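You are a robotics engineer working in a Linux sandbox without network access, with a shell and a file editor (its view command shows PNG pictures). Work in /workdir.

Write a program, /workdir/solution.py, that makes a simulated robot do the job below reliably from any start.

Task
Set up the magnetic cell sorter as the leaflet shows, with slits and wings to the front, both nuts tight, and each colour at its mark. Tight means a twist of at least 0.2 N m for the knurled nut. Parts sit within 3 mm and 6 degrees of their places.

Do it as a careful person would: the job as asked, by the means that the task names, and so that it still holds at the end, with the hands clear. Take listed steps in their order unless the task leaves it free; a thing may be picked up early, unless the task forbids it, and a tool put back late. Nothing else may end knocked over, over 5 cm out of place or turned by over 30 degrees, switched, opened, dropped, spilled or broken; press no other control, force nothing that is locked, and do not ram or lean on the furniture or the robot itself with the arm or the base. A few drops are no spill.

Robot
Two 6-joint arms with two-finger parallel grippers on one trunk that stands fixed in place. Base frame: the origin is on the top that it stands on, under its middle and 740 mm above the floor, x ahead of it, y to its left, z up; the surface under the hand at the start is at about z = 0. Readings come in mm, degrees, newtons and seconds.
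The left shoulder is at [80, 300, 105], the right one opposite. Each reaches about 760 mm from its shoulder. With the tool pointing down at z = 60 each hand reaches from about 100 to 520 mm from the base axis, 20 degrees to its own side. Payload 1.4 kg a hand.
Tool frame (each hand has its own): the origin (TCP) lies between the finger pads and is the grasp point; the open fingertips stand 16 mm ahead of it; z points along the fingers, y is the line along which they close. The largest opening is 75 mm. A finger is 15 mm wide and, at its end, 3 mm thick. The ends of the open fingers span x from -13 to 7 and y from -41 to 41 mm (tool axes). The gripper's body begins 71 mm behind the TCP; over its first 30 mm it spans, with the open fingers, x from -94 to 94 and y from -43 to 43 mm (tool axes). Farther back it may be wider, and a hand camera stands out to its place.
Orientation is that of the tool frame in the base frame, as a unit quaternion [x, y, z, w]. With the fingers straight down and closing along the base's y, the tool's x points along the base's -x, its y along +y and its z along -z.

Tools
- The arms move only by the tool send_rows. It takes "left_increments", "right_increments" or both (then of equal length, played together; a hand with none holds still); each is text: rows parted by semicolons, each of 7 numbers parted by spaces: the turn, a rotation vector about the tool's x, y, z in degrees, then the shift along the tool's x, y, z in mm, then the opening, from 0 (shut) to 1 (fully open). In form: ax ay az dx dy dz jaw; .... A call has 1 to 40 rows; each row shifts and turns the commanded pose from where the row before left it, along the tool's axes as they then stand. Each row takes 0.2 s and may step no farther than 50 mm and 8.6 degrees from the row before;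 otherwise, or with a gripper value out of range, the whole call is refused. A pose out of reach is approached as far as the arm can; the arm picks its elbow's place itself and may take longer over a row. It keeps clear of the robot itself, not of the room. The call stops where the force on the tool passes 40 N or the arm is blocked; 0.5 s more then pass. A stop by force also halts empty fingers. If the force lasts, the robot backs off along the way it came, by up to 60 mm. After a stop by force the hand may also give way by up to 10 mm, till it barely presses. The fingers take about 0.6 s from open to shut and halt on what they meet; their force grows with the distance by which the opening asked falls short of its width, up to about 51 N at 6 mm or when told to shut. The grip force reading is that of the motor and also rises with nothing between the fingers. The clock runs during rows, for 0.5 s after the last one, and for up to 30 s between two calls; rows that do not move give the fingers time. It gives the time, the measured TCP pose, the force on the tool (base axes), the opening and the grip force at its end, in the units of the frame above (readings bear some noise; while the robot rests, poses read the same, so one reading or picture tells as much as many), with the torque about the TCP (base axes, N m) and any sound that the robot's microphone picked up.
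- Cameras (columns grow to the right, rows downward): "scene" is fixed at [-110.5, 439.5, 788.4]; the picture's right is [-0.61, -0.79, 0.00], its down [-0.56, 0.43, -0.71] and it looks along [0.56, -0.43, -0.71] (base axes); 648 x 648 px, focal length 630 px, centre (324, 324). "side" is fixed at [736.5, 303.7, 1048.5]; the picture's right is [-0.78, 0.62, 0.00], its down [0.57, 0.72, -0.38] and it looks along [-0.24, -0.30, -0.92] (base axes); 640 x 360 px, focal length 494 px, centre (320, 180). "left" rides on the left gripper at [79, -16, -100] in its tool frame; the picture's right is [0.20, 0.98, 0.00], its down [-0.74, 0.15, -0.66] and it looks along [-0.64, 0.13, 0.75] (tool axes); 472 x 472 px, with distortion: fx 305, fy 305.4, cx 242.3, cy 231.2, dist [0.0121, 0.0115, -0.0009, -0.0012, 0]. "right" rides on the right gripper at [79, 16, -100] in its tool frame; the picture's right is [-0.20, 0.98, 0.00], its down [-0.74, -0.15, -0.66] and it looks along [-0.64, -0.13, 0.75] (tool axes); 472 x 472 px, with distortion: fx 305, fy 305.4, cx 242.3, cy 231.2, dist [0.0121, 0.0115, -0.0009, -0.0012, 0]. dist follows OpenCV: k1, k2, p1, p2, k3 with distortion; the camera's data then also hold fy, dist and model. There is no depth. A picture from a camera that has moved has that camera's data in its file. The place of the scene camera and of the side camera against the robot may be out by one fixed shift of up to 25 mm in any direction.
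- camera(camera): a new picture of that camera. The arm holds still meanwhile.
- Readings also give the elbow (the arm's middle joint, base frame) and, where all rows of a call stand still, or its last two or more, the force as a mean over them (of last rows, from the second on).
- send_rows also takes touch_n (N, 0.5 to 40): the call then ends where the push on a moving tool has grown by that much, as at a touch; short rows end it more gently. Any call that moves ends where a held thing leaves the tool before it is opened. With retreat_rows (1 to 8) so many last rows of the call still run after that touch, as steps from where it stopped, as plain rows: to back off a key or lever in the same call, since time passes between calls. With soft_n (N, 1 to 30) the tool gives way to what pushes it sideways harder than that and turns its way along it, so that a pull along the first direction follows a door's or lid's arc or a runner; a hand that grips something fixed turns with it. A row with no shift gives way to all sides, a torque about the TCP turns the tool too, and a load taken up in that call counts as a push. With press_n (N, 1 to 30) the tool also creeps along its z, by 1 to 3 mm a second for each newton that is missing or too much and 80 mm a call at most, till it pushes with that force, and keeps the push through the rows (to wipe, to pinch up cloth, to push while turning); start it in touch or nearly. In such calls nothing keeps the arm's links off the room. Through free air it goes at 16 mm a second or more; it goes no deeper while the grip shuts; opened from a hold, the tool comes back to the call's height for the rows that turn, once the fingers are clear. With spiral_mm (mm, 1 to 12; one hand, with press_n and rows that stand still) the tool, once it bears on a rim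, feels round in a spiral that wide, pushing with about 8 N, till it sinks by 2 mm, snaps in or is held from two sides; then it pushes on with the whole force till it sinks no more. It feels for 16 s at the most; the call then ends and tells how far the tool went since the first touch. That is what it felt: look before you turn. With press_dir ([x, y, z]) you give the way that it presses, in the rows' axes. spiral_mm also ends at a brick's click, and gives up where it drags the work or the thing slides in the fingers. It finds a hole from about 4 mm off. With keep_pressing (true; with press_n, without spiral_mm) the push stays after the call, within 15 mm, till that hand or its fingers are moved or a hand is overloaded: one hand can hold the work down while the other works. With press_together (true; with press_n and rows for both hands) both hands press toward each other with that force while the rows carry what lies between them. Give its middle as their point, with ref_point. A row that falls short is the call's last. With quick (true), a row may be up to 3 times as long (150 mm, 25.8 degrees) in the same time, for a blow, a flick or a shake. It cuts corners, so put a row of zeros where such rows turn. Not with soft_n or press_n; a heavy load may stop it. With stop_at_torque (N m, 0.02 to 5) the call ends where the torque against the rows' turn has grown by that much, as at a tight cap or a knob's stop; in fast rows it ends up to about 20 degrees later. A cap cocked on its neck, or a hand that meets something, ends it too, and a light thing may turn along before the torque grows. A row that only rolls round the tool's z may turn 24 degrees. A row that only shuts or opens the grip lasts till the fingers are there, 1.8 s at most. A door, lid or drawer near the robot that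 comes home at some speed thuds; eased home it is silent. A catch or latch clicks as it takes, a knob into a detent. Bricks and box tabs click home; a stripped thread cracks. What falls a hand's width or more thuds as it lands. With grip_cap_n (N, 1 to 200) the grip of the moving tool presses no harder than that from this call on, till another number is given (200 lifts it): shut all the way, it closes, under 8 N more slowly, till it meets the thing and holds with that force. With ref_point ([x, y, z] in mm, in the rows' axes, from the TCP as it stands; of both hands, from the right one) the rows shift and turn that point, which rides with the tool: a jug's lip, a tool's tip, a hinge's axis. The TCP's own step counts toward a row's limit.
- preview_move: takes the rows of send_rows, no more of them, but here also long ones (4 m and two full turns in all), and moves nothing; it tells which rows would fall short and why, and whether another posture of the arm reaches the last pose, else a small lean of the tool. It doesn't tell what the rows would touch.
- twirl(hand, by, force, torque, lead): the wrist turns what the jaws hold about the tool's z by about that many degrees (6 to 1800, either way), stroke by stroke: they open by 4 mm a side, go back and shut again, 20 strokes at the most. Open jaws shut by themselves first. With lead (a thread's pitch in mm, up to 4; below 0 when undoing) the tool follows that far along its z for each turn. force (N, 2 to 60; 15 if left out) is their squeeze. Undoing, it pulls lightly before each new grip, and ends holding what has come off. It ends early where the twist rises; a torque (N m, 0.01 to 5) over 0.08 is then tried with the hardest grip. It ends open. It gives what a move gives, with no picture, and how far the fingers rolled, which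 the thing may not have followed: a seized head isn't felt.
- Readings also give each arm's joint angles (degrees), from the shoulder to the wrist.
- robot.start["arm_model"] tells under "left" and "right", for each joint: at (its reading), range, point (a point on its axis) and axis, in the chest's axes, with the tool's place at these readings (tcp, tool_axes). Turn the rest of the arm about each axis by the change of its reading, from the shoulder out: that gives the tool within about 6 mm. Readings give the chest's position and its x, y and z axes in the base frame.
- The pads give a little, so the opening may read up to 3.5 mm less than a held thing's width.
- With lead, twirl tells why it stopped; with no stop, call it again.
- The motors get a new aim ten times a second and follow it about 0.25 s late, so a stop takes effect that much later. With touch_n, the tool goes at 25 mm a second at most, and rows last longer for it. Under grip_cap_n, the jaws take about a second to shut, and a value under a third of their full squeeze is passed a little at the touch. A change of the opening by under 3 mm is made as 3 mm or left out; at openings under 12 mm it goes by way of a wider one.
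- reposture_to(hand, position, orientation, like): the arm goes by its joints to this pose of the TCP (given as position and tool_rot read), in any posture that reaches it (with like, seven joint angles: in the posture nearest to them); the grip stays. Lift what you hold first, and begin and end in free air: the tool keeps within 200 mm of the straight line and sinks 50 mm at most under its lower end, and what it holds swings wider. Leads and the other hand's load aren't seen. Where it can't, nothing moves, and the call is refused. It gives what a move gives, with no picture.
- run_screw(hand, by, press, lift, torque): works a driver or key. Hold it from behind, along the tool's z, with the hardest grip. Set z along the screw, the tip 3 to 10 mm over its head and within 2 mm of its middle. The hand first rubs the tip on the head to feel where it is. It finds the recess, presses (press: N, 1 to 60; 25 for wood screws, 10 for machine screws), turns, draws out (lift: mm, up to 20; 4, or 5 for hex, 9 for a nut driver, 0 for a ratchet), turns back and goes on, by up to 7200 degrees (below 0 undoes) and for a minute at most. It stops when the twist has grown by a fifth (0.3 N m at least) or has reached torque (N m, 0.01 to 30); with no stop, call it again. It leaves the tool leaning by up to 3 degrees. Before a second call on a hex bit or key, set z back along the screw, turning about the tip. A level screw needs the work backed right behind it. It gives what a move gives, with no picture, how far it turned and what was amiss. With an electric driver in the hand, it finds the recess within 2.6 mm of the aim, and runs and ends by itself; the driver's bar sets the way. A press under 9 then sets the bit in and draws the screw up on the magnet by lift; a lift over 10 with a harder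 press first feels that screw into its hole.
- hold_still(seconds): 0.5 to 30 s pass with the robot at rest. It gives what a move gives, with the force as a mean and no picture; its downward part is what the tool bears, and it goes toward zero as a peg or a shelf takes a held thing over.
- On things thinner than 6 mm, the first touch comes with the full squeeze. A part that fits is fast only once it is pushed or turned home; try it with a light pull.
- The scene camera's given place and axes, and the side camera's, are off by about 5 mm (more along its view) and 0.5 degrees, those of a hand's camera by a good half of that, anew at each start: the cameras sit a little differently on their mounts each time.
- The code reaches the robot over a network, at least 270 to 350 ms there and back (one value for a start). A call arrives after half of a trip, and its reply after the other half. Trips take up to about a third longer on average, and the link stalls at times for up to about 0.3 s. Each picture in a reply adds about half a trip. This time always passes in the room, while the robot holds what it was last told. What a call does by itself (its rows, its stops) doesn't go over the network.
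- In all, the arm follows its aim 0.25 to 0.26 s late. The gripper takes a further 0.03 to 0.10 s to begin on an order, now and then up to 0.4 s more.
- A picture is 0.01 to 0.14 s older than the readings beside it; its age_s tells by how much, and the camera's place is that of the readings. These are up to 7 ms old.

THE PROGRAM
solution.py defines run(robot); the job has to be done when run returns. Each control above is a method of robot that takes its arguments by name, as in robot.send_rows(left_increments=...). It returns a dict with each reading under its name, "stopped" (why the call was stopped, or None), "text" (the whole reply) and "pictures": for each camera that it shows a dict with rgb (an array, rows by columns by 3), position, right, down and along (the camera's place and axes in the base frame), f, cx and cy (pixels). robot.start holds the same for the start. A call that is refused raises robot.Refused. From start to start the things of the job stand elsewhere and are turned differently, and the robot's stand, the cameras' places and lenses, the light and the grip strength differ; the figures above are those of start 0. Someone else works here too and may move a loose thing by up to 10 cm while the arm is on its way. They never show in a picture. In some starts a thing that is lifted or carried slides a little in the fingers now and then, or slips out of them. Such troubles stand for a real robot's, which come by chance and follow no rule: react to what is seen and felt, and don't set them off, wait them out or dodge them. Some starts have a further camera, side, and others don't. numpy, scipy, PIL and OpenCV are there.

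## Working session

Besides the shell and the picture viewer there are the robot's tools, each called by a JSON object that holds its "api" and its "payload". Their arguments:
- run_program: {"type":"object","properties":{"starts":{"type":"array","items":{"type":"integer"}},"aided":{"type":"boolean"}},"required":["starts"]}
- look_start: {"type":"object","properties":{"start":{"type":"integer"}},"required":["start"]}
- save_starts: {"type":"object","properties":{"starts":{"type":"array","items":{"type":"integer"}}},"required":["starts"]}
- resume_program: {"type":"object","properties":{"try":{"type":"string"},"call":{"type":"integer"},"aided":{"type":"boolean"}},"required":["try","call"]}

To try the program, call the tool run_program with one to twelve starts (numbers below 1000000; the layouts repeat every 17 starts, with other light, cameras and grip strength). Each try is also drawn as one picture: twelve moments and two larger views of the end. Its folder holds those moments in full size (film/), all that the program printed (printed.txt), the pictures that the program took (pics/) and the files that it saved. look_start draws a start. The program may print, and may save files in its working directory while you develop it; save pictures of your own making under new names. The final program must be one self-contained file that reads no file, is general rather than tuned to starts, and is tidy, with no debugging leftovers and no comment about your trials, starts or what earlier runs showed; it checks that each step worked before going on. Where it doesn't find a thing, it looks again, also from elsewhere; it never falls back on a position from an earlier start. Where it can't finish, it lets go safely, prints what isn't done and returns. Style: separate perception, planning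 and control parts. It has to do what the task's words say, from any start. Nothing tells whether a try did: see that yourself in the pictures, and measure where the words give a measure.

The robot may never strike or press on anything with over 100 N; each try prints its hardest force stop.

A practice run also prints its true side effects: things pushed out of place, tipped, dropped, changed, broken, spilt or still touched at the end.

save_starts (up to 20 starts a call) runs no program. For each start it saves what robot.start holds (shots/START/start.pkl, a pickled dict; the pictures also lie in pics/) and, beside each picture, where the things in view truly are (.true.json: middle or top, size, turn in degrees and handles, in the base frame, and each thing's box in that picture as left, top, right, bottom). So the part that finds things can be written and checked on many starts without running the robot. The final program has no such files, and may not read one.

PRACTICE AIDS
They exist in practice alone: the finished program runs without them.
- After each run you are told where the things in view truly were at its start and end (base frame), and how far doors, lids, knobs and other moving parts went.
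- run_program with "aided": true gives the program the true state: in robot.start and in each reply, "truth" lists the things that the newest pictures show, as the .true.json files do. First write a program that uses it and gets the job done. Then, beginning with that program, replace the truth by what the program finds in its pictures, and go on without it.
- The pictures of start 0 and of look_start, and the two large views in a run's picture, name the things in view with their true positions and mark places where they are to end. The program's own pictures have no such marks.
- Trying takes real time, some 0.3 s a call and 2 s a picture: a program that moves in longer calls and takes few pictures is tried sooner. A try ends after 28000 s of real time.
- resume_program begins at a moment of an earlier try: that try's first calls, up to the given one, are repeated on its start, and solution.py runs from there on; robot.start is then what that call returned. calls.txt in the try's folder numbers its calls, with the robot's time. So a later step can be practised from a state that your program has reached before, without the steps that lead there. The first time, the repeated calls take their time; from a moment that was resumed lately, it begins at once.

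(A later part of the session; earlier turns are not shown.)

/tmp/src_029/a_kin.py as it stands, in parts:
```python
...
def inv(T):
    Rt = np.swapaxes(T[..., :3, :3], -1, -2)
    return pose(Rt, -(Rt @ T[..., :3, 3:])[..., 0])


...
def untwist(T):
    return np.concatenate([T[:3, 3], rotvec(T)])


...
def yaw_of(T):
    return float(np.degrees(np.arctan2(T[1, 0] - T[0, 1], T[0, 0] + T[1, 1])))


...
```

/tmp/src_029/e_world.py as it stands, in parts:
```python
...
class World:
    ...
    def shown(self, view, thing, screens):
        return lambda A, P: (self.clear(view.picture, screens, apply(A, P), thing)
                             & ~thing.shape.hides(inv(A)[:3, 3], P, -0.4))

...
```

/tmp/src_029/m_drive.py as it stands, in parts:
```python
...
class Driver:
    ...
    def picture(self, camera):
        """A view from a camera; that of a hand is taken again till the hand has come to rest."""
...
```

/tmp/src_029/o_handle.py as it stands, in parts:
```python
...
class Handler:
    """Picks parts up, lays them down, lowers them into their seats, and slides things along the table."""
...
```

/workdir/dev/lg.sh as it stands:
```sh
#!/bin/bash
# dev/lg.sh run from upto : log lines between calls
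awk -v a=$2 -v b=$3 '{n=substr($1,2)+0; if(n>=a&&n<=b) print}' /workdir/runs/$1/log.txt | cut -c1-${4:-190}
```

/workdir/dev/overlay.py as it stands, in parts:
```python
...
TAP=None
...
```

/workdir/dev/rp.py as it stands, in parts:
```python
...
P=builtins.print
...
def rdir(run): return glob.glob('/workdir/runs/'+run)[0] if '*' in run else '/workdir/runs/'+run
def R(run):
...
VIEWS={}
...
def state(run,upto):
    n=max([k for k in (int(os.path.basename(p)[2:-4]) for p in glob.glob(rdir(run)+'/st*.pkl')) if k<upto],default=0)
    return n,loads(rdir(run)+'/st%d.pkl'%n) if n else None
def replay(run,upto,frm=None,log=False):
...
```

```bash
cd /workdir && for r in 59:800:874 61:830:900; do IFS=: read s a b <<< "$r"; echo "== $s"; dev/lg.sh 029_start$s $a $b 165 | grep -v unsettled | sed 's/ missed \[\]//; s/stand [A-Za-z]* err([^)]*) yaw -*0//' | tail -19; done; echo; for s in 51 52 54 56 59 61 62 63 64 67 68 78; do echo -n "$s: "; awk '/>> Taking|>> Laying|>> Putting/{if(n)printf "%s%d ",k,n; k=($0~/column/)?"c":($0~/tube/)?"t":($0~/strainer/)?"s":($0~/rack/)?"R":($0~/bar/)?"B":"n"; n=0} /lower/{n++} END{printf "%s%d\n",k,n}' runs/029_start$s/log.txt; done
```

```text
== 59
[809 1569s]  grasp right column (243 -4 52) tilt 35 grip (3 -0 72) q (69 5 112 48 120 61)
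[811 1572s]   look right seen 15 | column True err(8 1 0) yaw -0 
[816 1580s]   shut 15.7
[820 1586s]   look right seen 5 | column None err(7 -1 8) yaw 0  (39.8 0.0 60.6)
[827 1597s]   lower False (-1.6 1.5 33.9 0.5 0.5 0.1) F (2 2 2) q (37 19 65 63 70 -34)
[829 1599s]   look right seen 6 | column True err(10 4 -2) yaw 0  (44.8 -0.1 69.0)
[831 1603s]   look left seen 8 | column None err(10 4 -1) yaw 0  (44.8 -0.1 69.0)
[837 1616s]   lower False (-0.9 1.1 33.3 0.5 0.4 0.0) F (1 1 1) q (35 12 77 53 66 -34)
[839 1618s]   look right seen 5 | column True err(9 4 -1) yaw 1 TILT 8  (45.6 0.0 68.6)
[845 1628s]   lower False (-2.7 0.9 24.6 0.5 0.8 0.3) F (3 3 3) q (35 11 79 51 66 -34)
[847 1630s]   look right seen 6 | column True err(10 4 -1) yaw 0 TILT 7  (45.6 -0.0 68.6)
[853 1641s]   lower False (-0.5 1.0 19.7 0.5 0.5 -0.0) F (3 2 5) q (36 12 80 50 66 -34)
[855 1643s]   look right seen 5 | column True err(10 4 -2) yaw -0 TILT 7  (45.6 -0.0 68.6)
[862 1655s]   lower False (-0.8 0.4 23.1 -0.1 0.2 0.0) F (4 2 1) q (36 12 78 52 66 -34)
[864 1657s]   look right seen 6 | column True err(10 4 -1) yaw 0 TILT 7  (45.5 0.0 68.6)
[870 1668s]   lower False (-1.9 1.0 19.5 0.6 0.7 0.2) F (3 2 5) q (36 11 81 50 66 -34)
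[871 1670s] >> Trouble: the column does not go into its seat.
[872 1673s] >> Putting the column back.
[874 1677s]   look right seen 13 | column True err(11 -1 -2) yaw -0 TILT 6  (45.5 -0.0 68.5)
== 61
[832 1588s] >> Taking the column.
[832 1588s]  grasp left column (162 25 52) tilt 40 grip (3 -2 72) q (79 -14 133 30 115 35)
[835 1591s]   look left seen 10 | column None err(-11 -0 0) yaw -1 
[839 1599s]   shut 15.7
[843 1605s]   look left seen 11 | column True err(-10 -1 2) yaw -1  (42.5 -0.0 55.4)
[852 1619s]   lower False (-2.3 1.2 13.9 -0.0 0.9 -0.3) F (1 -0 4) q (6 -14 111 50 54 -40)
[854 1622s]   look left seen 11 | column True err(-11 -2 2) yaw -1 TILT 4  (42.6 0.0 55.7)
[856 1626s]   look right seen 11 missed ['column'] | column False err(-10 -3 3) yaw -1 TILT 4  (42.6 0.0 55.7)
[863 1642s]   lower False (-3.0 1.5 17.4 -0.1 1.6 -0.3) F (1 -1 6) q (5 -16 112 49 52 -40)
[865 1644s]   look left seen 11 | column True err(-10 -2 2) yaw -1 TILT 6  (42.5 0.0 56.1)
[872 1654s]   lower False (-2.6 1.2 32.9 0.1 0.8 -0.1) F (2 0 3) q (5 -15 107 54 52 -40)
[874 1656s]   look left seen 11 | column True err(-10 -3 1) yaw -0 TILT 6  (42.5 0.0 56.3)
[881 1668s]   lower False (-2.0 0.7 16.2 -0.1 1.2 -0.3) F (1 -0 5) q (5 -16 112 49 52 -40)
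[883 1670s]   look left seen 11 | column True err(-10 -3 2) yaw -0 TILT 6  (42.4 0.0 56.4)
[888 1679s]   lower False (-4.2 -0.0 17.5 -0.3 1.7 -0.3) F (1 -3 1) q (5 -16 112 49 53 -40)
[890 1682s]   look left seen 11 | column True err(-10 -3 2) yaw -1 TILT 5  (42.2 0.0 56.5)
[896 1692s]   lower False (-2.9 2.7 14.8 0.4 1.3 -0.5) F (1 -0 2) q (5 -15 112 49 52 -40)
[897 1695s] >> Trouble: the column does not go into its seat.
[898 1697s] >> Putting the column back.

51: R1 t1 t1 t1 t1 B1 c1 c1 c1 c1 s1 s1 s1 s1
52: R1 t1 t1 t1 t6 t3 t1 B1 c6 c3 c1 c1 c1 c1 c1 s1 s1 s1 s1
54: R1 t1 t2 t1 t1 B1 c1 c1 c1 c1 c1 s1 s1 s1 s1
56: R1 t1 t1 t1 t1 B1 c1 c1 c1 c1 c1 c1 s1 s1 s1 s1
59: R6 R1 t2 t3 t1 t2 B2 c6 c2 c1 c1 c2 c1 c1 c1 s1 s1 s1 s1
61: R3 t1 t1 t1 t1 B1 c1 c1 c1 c1 c6 c2 c1 c3 s1 s1 s1 s1
62: R1 t2 t2 t1 t3 B1 c1 c1 c1 c1 c1 c1 s1 s1 s1 s1
63: R1 t1 t6 t1 t1 t5 t1 B2 c1 c2 c2 c2 s1 s1 s1 s1
64: R1 t1 t1 t1 t1 B2 c1 c1 c6 c2 c2 c2 s1 s1 s1 s1
67: R1 t1 t1 t1 t1 B1 c1 c1 c1 c1 s1 s1 s1 s1
68: R2 t5 t1 t1 t1 B2 c1 c1 c1 c1 s1 s1 s1 s1 s1
78: R1 t1 t2 t1 t1 B1 c1 c1 c1 c1 c2 c1 c1 s1 s1 s1 s1
```

```bash
cd /workdir && for r in 52:215:315 63:262:385 ; do IFS=: read s a b <<< "$r"; echo "== $s"; dev/lg.sh 029_start$s $a $b 165 | grep -v "unsettled\|shut" | sed 's/ missed \[\]//; s/stand [A-Za-z]* err([^)]*) yaw -*0//; s/ [0-9]*s\]/]/' | tail -30; done
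```

```text
== 52
[215]   look right seen 5 | orange tube True err(-7 -1 -0) 
[215] >> Taking the blue tube.
[215]  grasp right blue tube (203 138 42) tilt 29 grip (-2 -2 62) q (75 27 86 41 102 25)
[218]   look right seen 7 | blue tube True err(-6 -3 -1) 
[227]   look right seen 5 | blue tube True err(-7 -1 0)  (29.1 0.0 55.0)
[240]   lower True (0.2 1.0 0.6 0.4 -0.1 -0.0) F (1 1 3) q (-1 -1 117 32 99 16)
[244]   look right seen 5 | blue tube True err(-7 -1 -1) 
[244] >> Taking the yellow tube.
[244]  grasp right yellow tube (291 141 42) tilt 36 grip (-3 -0 62) q (78 40 78 53 124 -107)
[247]   look right seen 6 | yellow tube True err(-6 -3 -0) 
[255]   look right seen 4 missed ['yellow tube'] | yellow tube False err(-8 1 -0)  (-33.5 -0.0 51.4)
[258]   lower False (1.5 1.3 30.2 0.3 -0.5 0.0) F (-1 1 4) q (19 -2 121 54 122 -98)
[260]   look right seen 4 | yellow tube None err(-3 -9 -2) TILT 5  (-21.9 0.2 59.3)
[263]   lower False (1.6 0.7 30.2 0.3 -0.4 -0.1) F (-0 -0 3) q (19 -2 121 54 121 -98)
[265]   look right seen 4 missed ['yellow tube'] | yellow tube False err(-3 -9 -2) TILT 5  (-21.9 0.2 59.3)
[268]   lower False (1.4 0.8 30.1 -0.0 -0.5 0.1) F (0 2 4) q (19 -2 121 54 122 -99)
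[270]   look right seen 4 missed ['yellow tube'] | yellow tube False err(-3 -9 -1) TILT 5  (-21.9 0.2 59.3)
[275]   lower False (3.3 1.8 30.6 0.5 -0.8 -0.1) F (0 -0 3) q (19 -2 121 54 122 -98)
[277]   look right seen 3 missed ['rack'] | yellow tube None err(-3 -9 -1) TILT 5  (-21.9 0.2 59.3)
[280]   lower False (3.6 1.5 30.5 0.5 -0.8 -0.1) F (2 -1 4) q (19 -2 121 54 122 -99)
[283]   look right seen 4 missed ['yellow tube'] | yellow tube False err(-2 -9 -2) TILT 4  (-21.9 0.2 59.3)
[285]   lower False (1.4 1.9 30.1 0.5 -0.3 0.1) F (0 -0 3) q (19 -3 121 54 121 -99)
[286] >> Trouble: the yellow tube does not go into its seat.
[287] >> Putting the yellow tube back.
[290]   look right seen 4 missed ['yellow tube'] | yellow tube False err(2 -2 -1) TILT 5  (-21.9 0.2 59.3)
[300]   lower False (-0.0 3.7 24.1 0.6 -0.6 0.3) F (-1 -2 2) q (78 38 71 58 122 -105)
[304]   look right seen 5 | yellow tube True err(-4 -1 -3)  (-30.2 -0.7 56.1)
[314]   lower False (2.1 -0.3 23.6 0.3 -0.1 -0.5) F (-0 -3 1) q (78 38 72 58 123 -104)
== 63
[277]   look left seen 7 | orange tube True err(3 1 -0)  (13.5 -0.2 61.4)
[281]   lower False (-2.5 -0.2 29.7 -0.0 0.5 -0.1) F (4 -2 4) q (29 28 72 64 87 -7)
[283]   look left seen 7 | orange tube True err(4 1 0)  (13.5 -0.2 61.4)
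[287]   lower False (-2.7 0.6 29.3 -0.1 0.2 -0.2) F (4 -2 2) q (29 28 72 65 88 -7)
[289]   look left seen 7 | orange tube True err(3 1 -0)  (13.4 -0.3 61.5)
[294]   lower False (-1.1 0.4 18.7 -0.1 0.2 0.0) F (4 -3 1) q (29 27 76 62 88 -7)
[296]   look left seen 7 | orange tube True err(4 1 -0)  (13.4 -0.3 61.5)
[306]   lower False (-1.1 1.0 29.2 -0.1 0.1 -0.1) F (4 -2 2) q (29 28 72 65 88 -6)
[308]   look left seen 7 | orange tube True err(3 1 0)  (13.5 -0.3 61.5)
[314]   lower False (-1.4 -0.1 28.7 -0.1 0.4 0.1) F (4 -2 1) q (29 27 74 63 88 -6)
[316]   look left seen 7 | orange tube True err(4 0 0)  (13.5 -0.3 61.6)
[328]   lower False (0.6 0.6 8.9 -0.1 -0.1 -0.1) F (0 -0 1) q (29 27 78 59 88 -7)
[329] >> Trouble: the orange tube does not go into its seat.
[330] >> Putting the orange tube back.
[332]   look left seen 9 | orange tube True err(3 1 -0)  (13.5 -0.3 61.5)
[336]   lower True (0.7 0.1 0.6 0.0 -0.3 0.0) F (0 0 1) q (22 11 104 51 91 7)
[340]   look left seen 9 | orange tube True err(3 0 -1) 
[340] >> Taking the orange tube.
[340]  grasp right orange tube (369 173 41) tilt 47 grip (-0 4 61) q (53 36 81 19 73 -15)
[343]   look right seen 6 | orange tube True err(3 0 -1) 
[350]   look right seen 6 | orange tube True err(4 1 0)  (41.0 -0.0 44.0)
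[360]   lower True (-0.0 -0.3 1.1 -0.2 -0.2 -0.0) F (-2 -2 2) q (52 29 88 17 109 15)
[364]   look right seen 6 | orange tube True err(4 0 -1) 
[364] >> Taking the yellow tube.
[364]  grasp left yellow tube (327 184 41) tilt 35 grip (3 1 62) q (30 -13 133 29 107 26)
[367]   look left seen 9 | yellow tube True err(3 1 -1) 
[376]   look left seen 11 | yellow tube True err(4 -0 -1)  (32.6 -0.0 54.1)
[380]   lower False (-0.7 -2.7 29.7 -0.6 0.2 -0.0) F (4 -1 2) q (32 19 88 53 58 -58)
[382]   look left seen 12 | yellow tube True err(4 -0 -1)  (32.4 -0.0 54.2)
[384]   look right seen 6 | yellow tube True err(3 1 -1)  (32.4 0.1 54.1)
```

```bash
cd /workdir && cat > /tmp/a.py <<'EOF'
exec(open('/workdir/dev/rp.py').read())
for run in sorted(glob.glob('/workdir/runs/029_*')):
    run=os.path.basename(run);n=int(next(l for l in open(rdir(run)+'/log.txt') if 'column' in l and ('Taking' in l or 'Laying' in l)).split()[0][1:])
    out=[]
    for k in (40,n+1):
        _,job=state(run,k);w=job.world
        out.append(' '.join('%5.1f(%.1f)'%(yaw_of(c.local),np.sqrt(w.belief.P[c.block,c.block][5,5])) for c in w.columns))
    P(run,*out,sep=' | ')
L=R('029_start52')
for k in (0,1079): 
    r=L[k][2];T=r.get('truth');T=T['things'] if isinstance(T,dict) else T
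    P(k,[(x['centre'],x['yaw']) for x in T if 'column' in x['name']])
EOF
OMP_NUM_THREADS=1 python /tmp/a.py; grep -n "put(" src/f_find.py | cut -c1-170; sed -n '/    def observe/,/def sight_fingers/p' src/e_world.py | head -90
```

```text
029_start51 |   0.0(1.5)   0.0(1.5)   0.0(1.5)   0.0(1.5) |  -2.6(0.3)   1.1(0.4)   0.3(0.8)  -0.6(0.7)
029_start52 |   0.0(1.5)   0.0(1.5)   0.0(1.5)   0.0(1.5) |  -1.7(0.3)   4.1(0.7)   2.0(0.7)   0.2(1.5)
029_start54 |   0.0(1.5)   0.0(1.5)   0.0(1.5)   0.0(1.5) |  -0.7(1.3)  -0.9(1.3)  -0.7(1.1)  -0.3(1.4)
029_start56 |   0.0(1.5)   0.0(1.5)   0.0(1.5)   0.0(1.5) |   0.4(0.3)   0.3(0.3)   0.0(0.3)  -2.0(0.3)
029_start59 |   0.0(1.5)   0.0(1.5)   0.0(1.5)   0.0(1.5) |  -0.5(0.2)   0.1(0.5)  -0.8(1.0)   2.4(0.7)
029_start61 |   0.0(1.5)   0.0(1.5)   0.0(1.5)   0.0(1.5) |  -0.2(0.3)   0.5(0.3)  -0.8(0.3)  -1.4(0.3)
029_start62 |   0.0(1.5)   0.0(1.5)   0.0(1.5)   0.0(1.5) |  -0.8(1.2)   0.0(1.5)   0.0(1.5)  -0.0(1.5)
029_start63 |   0.0(1.5)   0.0(1.5)   0.0(1.5)   0.0(1.5) |  -2.3(0.5)  -0.5(1.3)  -1.0(1.3)  -1.6(1.0)
029_start64 |   0.0(1.5)   0.0(1.5)   0.0(1.5)   0.0(1.5) |   0.6(0.6)   0.2(0.7)   0.1(0.5)  -0.4(0.4)
029_start67 |   0.0(1.5)   0.0(1.5)   0.0(1.5)   0.0(1.5) |  -2.1(0.5)  -0.8(0.9)  -1.8(1.1)  -2.1(1.0)
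029_start68 |   0.0(1.5)   0.0(1.5)   0.0(1.5)   0.0(1.5) |  -1.3(0.3)   1.6(0.4)   0.7(0.7)   1.0(0.7)
029_start78 |   0.0(1.5)   0.0(1.5)   0.0(1.5)   0.0(1.5) |  -1.9(0.5)  -1.1(0.9)   2.0(0.7)   1.8(0.8)
0 [([307.0, 47.0, 52.0], -173.0), ([264.0, 41.0, 52.0], -173.0), ([220.0, 36.0, 52.0], -173.0), ([176.0, 31.0, 52.0], -173.0)]
1079 [([307.0, 47.0, 52.0], -173.0), ([264.0, 41.0, 52.0], -173.0), ([220.0, 36.0, 52.0], -173.0), ([176.0, 31.0, 52.0], -173.0)]
197:                thing.put(None, levelled(T), resting(60, 20))
220:                    thing.put(None, T, resting(2, 0.1) if abs(T[2, 2]) > ERECT else (2, 2, 0.5, 2, 2, 5))
227:            thing.put(None, levelled(T), resting(2, 1))
243:            holder.put(None, holder.local @ ways[merit.argmax()], resting(2, 1))
245:                column.put(holder, holder_slot("column", i), (0.3, 0.3, 0.1, 0.4, 0.4, 1.5))
263:            holder.put(None, levelled(best[1]), resting(2, 1))
265:                tube.put(holder, holder_slot("tube", hole), (0.3, 0.3, 0.1, 0.7, 0.7, 0.1))
305:                thing.put(None, thing.local, resting(8, 3))
350:            thing.put(support, local, SEATED if support else resting(2.0, 2.0))
364:            thing.put(None, levelled(T), resting(4, 2))
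391:                    thing.put(parent, local, SEATED)
397:            thing.put(parent, local, SEATED if parent else resting(1.0, 0.5))
    def observe(self, view, things):
        """Take in what a view shows of these things; gives for each True (seen), False (not there) or None."""
        self.recall(view)
        verdict, screens = {}, None
        for thing in things:
            if thing.known:
                screens = screens or self.screens(view)
                fit = self.follow(view, thing, screens)
                verdict[thing] = self.verdict(view, thing, fit)
                if verdict[thing]:
                    before = view.T
                    self.accept(view, thing, fit)
                    screens = screens if np.abs(untwist(inv(before) @ view.T)).max() < 0.3 else None
        return verdict
```

```bash
cd /workdir && cat > /tmp/a.py <<'EOF'
os=__import__('os');os.environ['SRC']='/tmp/src_029'
exec(open('/workdir/dev/rp.py').read())
ims=[]
_rm=Handler.remeasure
def rm(s,hand,thing,views):
    ims.append(shown(s.world,views[-1],[thing],3));P('before',TAP.n,thing.local[:3,3],thing.local[:3,2]);_rm(s,hand,thing,views);ims.append(shown(s.world,views[-1],[thing],3));P('after',thing.local[:3,3],thing.local[:3,2])
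Handler.remeasure=rm
job=replay('029_start52',257,244)
ims.append(cv2.resize(VIEWS[255].picture.rgb.clip(0,255).astype(np.uint8)[...,::-1],(420,420)))
cv2.imwrite('/tmp/p.png',np.hstack(ims[:3]))
EOF
OMP_NUM_THREADS=1 python /tmp/a.py; sed -n '/^class Fit:/,/^class View/p' src/e_world.py | head -150
```

```text
before 255 [-33.5   -0.    51.42] [ 0.59  0.   -0.81]
after [-21.94   0.21  59.33] [ 0.51  0.01 -0.86]
class Fit:
    """A shape's outline matched to the edges of a picture, from a pose A (camera frame) with covariance S."""

    NOISE, NUISANCE = 0.45, np.array([0.15, 0.15, 0.2, 0.35])

    def __init__(self, picture, shape, A, S, shown):
        self.picture, self.shape, self.A, self.shown = picture, shape, A, shown
        self.S = S + np.diag([1e-4] * 6)
        self.start, self.weight = A, np.zeros(0)
        self.quality = self.count = self.share = self.surprise = 0.0
        if self.choose_points():
            doubt = self.doubt(self.S)
            if doubt > 1.3:
                doubt = self.search()
            for reach in [r for r in (9.0, 6.0, 4.0) if r < 3.5 * doubt] + [3.0, 2.0, 2.0]:
                if reach > 2.0 and not self.choose_points():
                    break
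                self.refine(reach)

    def choose_points(self):
        points = self.shape.outline(inv(self.A)[:3, 3])
        self.points = points[self.shown(self.A, points[:, :3])]
        self.share = len(self.points) / max(len(points), 1)
        if len(self.points) < 8:
            self.quality = self.count = 0.0
            return False
        self.linearise()
        return True

    def linearise(self):
        R, P = self.A[:3, :3], self.points
        X = apply(self.A, P[:, :3])
        self.uv, self.n = self.picture.normals(X, P[:, 3:6] @ R.T, P[:, 6:9] @ R.T)
        self.J = self.slopes(X, P[:, :3], self.n)
        self.weight = P[:, 12] * np.clip(Shape.STEP * self.picture.f[0] / X[:, 2] / 3.0, 0.3, 1.3)

    def slopes(self, X, P, n):
        """Pixels moved along n for each small motion of the shape."""
        nf = n * self.picture.f
        g = np.column_stack([nf / X[:, 2:], -(nf * X[:, :2]).sum(1) / X[:, 2] ** 2]) @ self.A[:3, :3]
        return np.hstack([g, np.radians(np.cross(P, g))])

    def doubt(self, S):
        return float(np.sqrt(np.percentile(((self.J @ S) * self.J).sum(1), 85)))

    def search(self):
        """Slide the outline over the picture to where it agrees best; gives the doubt that is left, in pixels."""
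        middle = np.tile(self.points[:, :3].mean(0), (2, 1))
        J = self.slopes(apply(self.A, middle), middle, np.eye(2))
        spread = J @ self.S @ J.T + 0.5 * np.eye(2)
        radius = min(3.2 * np.sqrt(np.linalg.eigvalsh(spread)[1]), 40.0)
        steps = np.arange(-16, 17) * max(1.0, radius / 16)
        shifts = np.stack(np.meshgrid(steps, steps), -1).reshape(-1, 2)
        far = ((shifts @ np.linalg.inv(spread)) * shifts).sum(1)
        shifts, far = shifts[far < 11], far[far < 11]
        some = slice(None, None, len(self.uv) // 110 + 1)
        score = self.weight[some] @ self.picture.agreement(self.uv[some], self.n[some], self.points[some, 9:12], shifts)
        gain = self.S @ J.T @ np.linalg.inv(spread)
        self.A = self.A @ twist(gain @ shifts[(score / self.weight[some].sum() - 0.004 * far).argmax()])
        return self.doubt(self.S - gain @ J @ self.S)

    def refine(self, reach):
        self.linearise()
        offset, clear, lighter = self.picture.edges(self.uv, self.n, self.points[:, 9:12], reach)
        J = np.column_stack([self.J, self.n, np.ones(len(offset)), lighter])
        prior = np.zeros((10, 10))
        prior[:6, :6], prior[6:, 6:] = np.linalg.inv(self.S), np.diag(self.NUISANCE ** -2)
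        away = np.concatenate([untwist(inv(self.start) @ self.A), np.zeros(4)])
        x = np.zeros(10)
        for scale in (0.6, 0.35, 0.25):
            w = self.weight * clear / (1 + ((offset - J @ x) / (scale * reach)) ** 2) ** 1.5 / self.NOISE ** 2
            H, g = J.T @ (J * w[:, None]), J.T @ (w * offset)
            x = np.linalg.solve(H + prior, g - prior @ away)
        self.A = self.A @ twist(x[:6])
        self.residual, self.used = offset - J @ x, w
        self.count = self.weight @ (clear * (np.abs(self.residual) < 1.0))
        self.quality = self.count / self.weight.sum()
        self.surprise = float((away + x)[:6] @ prior[:6, :6] @ (away + x)[:6])
        spare = H[:6, 6:] @ np.linalg.inv((H + prior)[6:, 6:])
        self.H = H[:6, :6] - spare @ H[6:, :6]
        self.g = g[:6] - spare @ g[6:] - self.H @ x[:6]

    def verdict(self, small):
        """True where the shape is there, False where it should show but does not, else None."""
        if self.quality > 0.55 and self.count > (7 if small else 25) and self.surprise < 22:
            return True
        if self.share > 0.5 and self.weight.sum() > (9 if small else 40) and (self.quality < 0.4 or self.surprise >= 22):
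            return False
        return None

    def ends_elsewhere(self, colour):
        """Whether a beam's colour stops short of an end or goes on past it; its holes also match one hole along."""
        (x, y, z), eye = self.shape.corners.max(0), inv(self.A)[:3, 3]
        for end, past in product((-1, 1), (False, True)):
            P = np.array([(end * (x + along), side * (y - 6.0), z) for along in ((11, 16, 21) if past else (-6, -11, -16)) for side in (-1, 1)])
            P = P[self.shown(self.A, P) & ~(past & self.shape.hides(eye, 2 * P - eye, 4.0))]
            if len(P) > 2:
                column, row = self.picture.project(apply(self.A, P)).round().astype(int).T
                if (self.picture.mask(colour, 0.25 if past else 0.12)[row, column] == past).all():
                    return True
        return False

    def score(self):
        """Matched outline less unmatched outline."""
        return self.count * (2 - 1 / self.quality) if self.quality else -np.inf

    def likelihood(self):
        """Information and gradient about the fitted pose, allowing for flaws in the shape."""
        middle, radius = self.shape.ball()
        flaws = np.diag(np.square([0.12] * 3 + [min(0.4, 12.0 / radius)] * 3))
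        depth = (middle - inv(self.A)[:3, 3]) * min(0.02, 0.5 / radius)
        flaws[:3, :3] += np.outer(depth, depth)
        soften = np.linalg.inv(np.eye(6) + self.H @ flaws)
        H = soften @ self.H
        return (H + H.T) / 2, soften @ self.g


class View:
```

View /tmp/p.png

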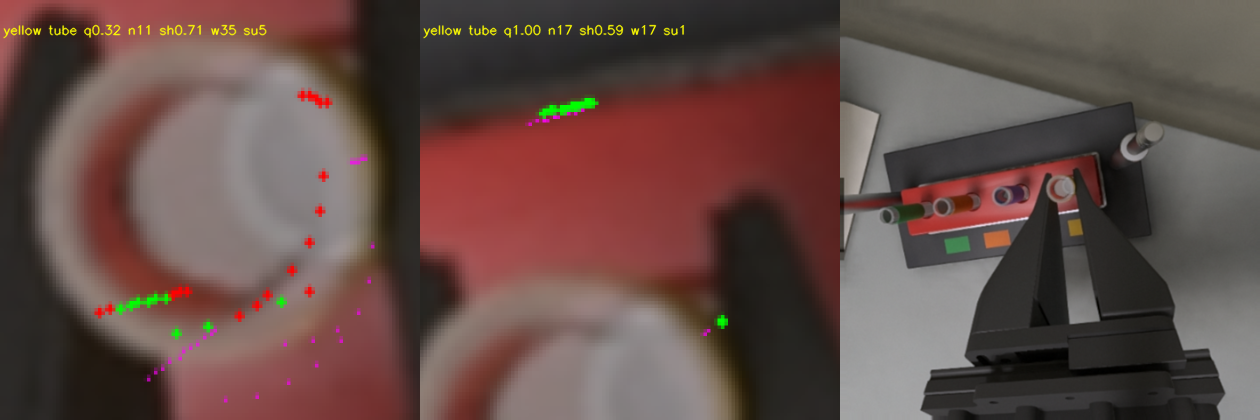

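```bash
cd /workdir && cat > /tmp/a.py <<'EOF'
os=__import__('os');os.environ['SRC']='/tmp/src_029'
exec(open('/workdir/dev/rp.py').read())
ims=[]
_rm=Handler.remeasure
def rm(s,hand,thing,views):
    b=thing.local.copy();_rm(s,hand,thing,views);P(TAP.n,len(views),untwist(thing.local@inv(b)))
    if len(views)>1: ims.extend(shown(s.world,v,[thing],3) for v in views)
Handler.remeasure=rm
for run,a,b in (('029_start64',610,630),('029_start59',809,833),('029_start61',832,858)): job=replay(run,b,a)
cv2.imwrite('/tmp/p.png',np.vstack([np.hstack(ims[0::2]),np.hstack(ims[1::2])]))
EOF
OMP_NUM_THREADS=1 python /tmp/a.py; sed -n '/    def follow/,/    def observe/p' src/e_world.py
```

```text
628 2 [ 0.46  0.02  0.23 -0.13  1.13 -0.05]
820 1 [ 2.66 -0.86  7.26 -0.31 -0.89  0.23]
831 2 [-0.25 -0.14  0.33 -0.13  0.87  0.11]
856 2 [-0.43  0.06  0.66  0.03  0.73 -0.04]
    def follow(self, view, thing, screens):
        """Match a thing where it is believed to be, or a little off that where it shows clearly that it or the hand is."""
        fit = self.fit(view, thing, screens)
        if view.name in HANDS and thing.parent is None and fit.share > 0.3 and (fit.quality < 0.7 or fit.surprise > 14.0):
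            for sigma in (self.NUDGE,) if thing.small else (self.NUDGE, self.SWAY):
                wide = self.fit(view, thing, screens, sigma=sigma)
                if self.verdict(view, thing, wide) and wide.quality > max(0.7, fit.quality + (0.15 if fit.surprise < 14.0 else -0.05)):
                    thing.loosen(self.NUDGE)
                    if sigma is self.SWAY:
                        self.arms[view.name].doubt()
                    return wide
        return fit

    def plausible(self, view, thing, fit):
        """Whether a match that was found without the belief's help agrees with it."""
        A, J = relative(self.cameras[view.name].camera, thing.frame)
        H, y = fit.likelihood()[0], untwist(inv(fit.A) @ A)
        return y @ np.linalg.solve(np.eye(6) + 2.0 * H @ J @ self.belief.P @ J.T, H @ y) < 25

    def accept(self, view, thing, fit):
        camera = self.cameras[view.name].camera

        def measure():
            A, J = relative(camera, thing.frame)
            return untwist(inv(fit.A) @ A), J

        self.belief.update(measure, *fit.likelihood())
        view.T = camera()[0]

    def sight_fingers(self, view):
        """The open fingers tell how the hand's camera sits on its mount."""
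        arm = self.arms.get(view.name)
        if arm is not None and arm.width > 74:
            A, J = relative(arm.camera, arm.frame)
            fit = Fit(view.picture, gripper_shape(75), A, 2.0 * J @ self.belief.P @ J.T,
                      lambda A, P: view.picture.sees(apply(A, P)))
            if fit.quality > 0.6:
                self.accept(view, arm, fit)

    def observe(self, view, things):
```

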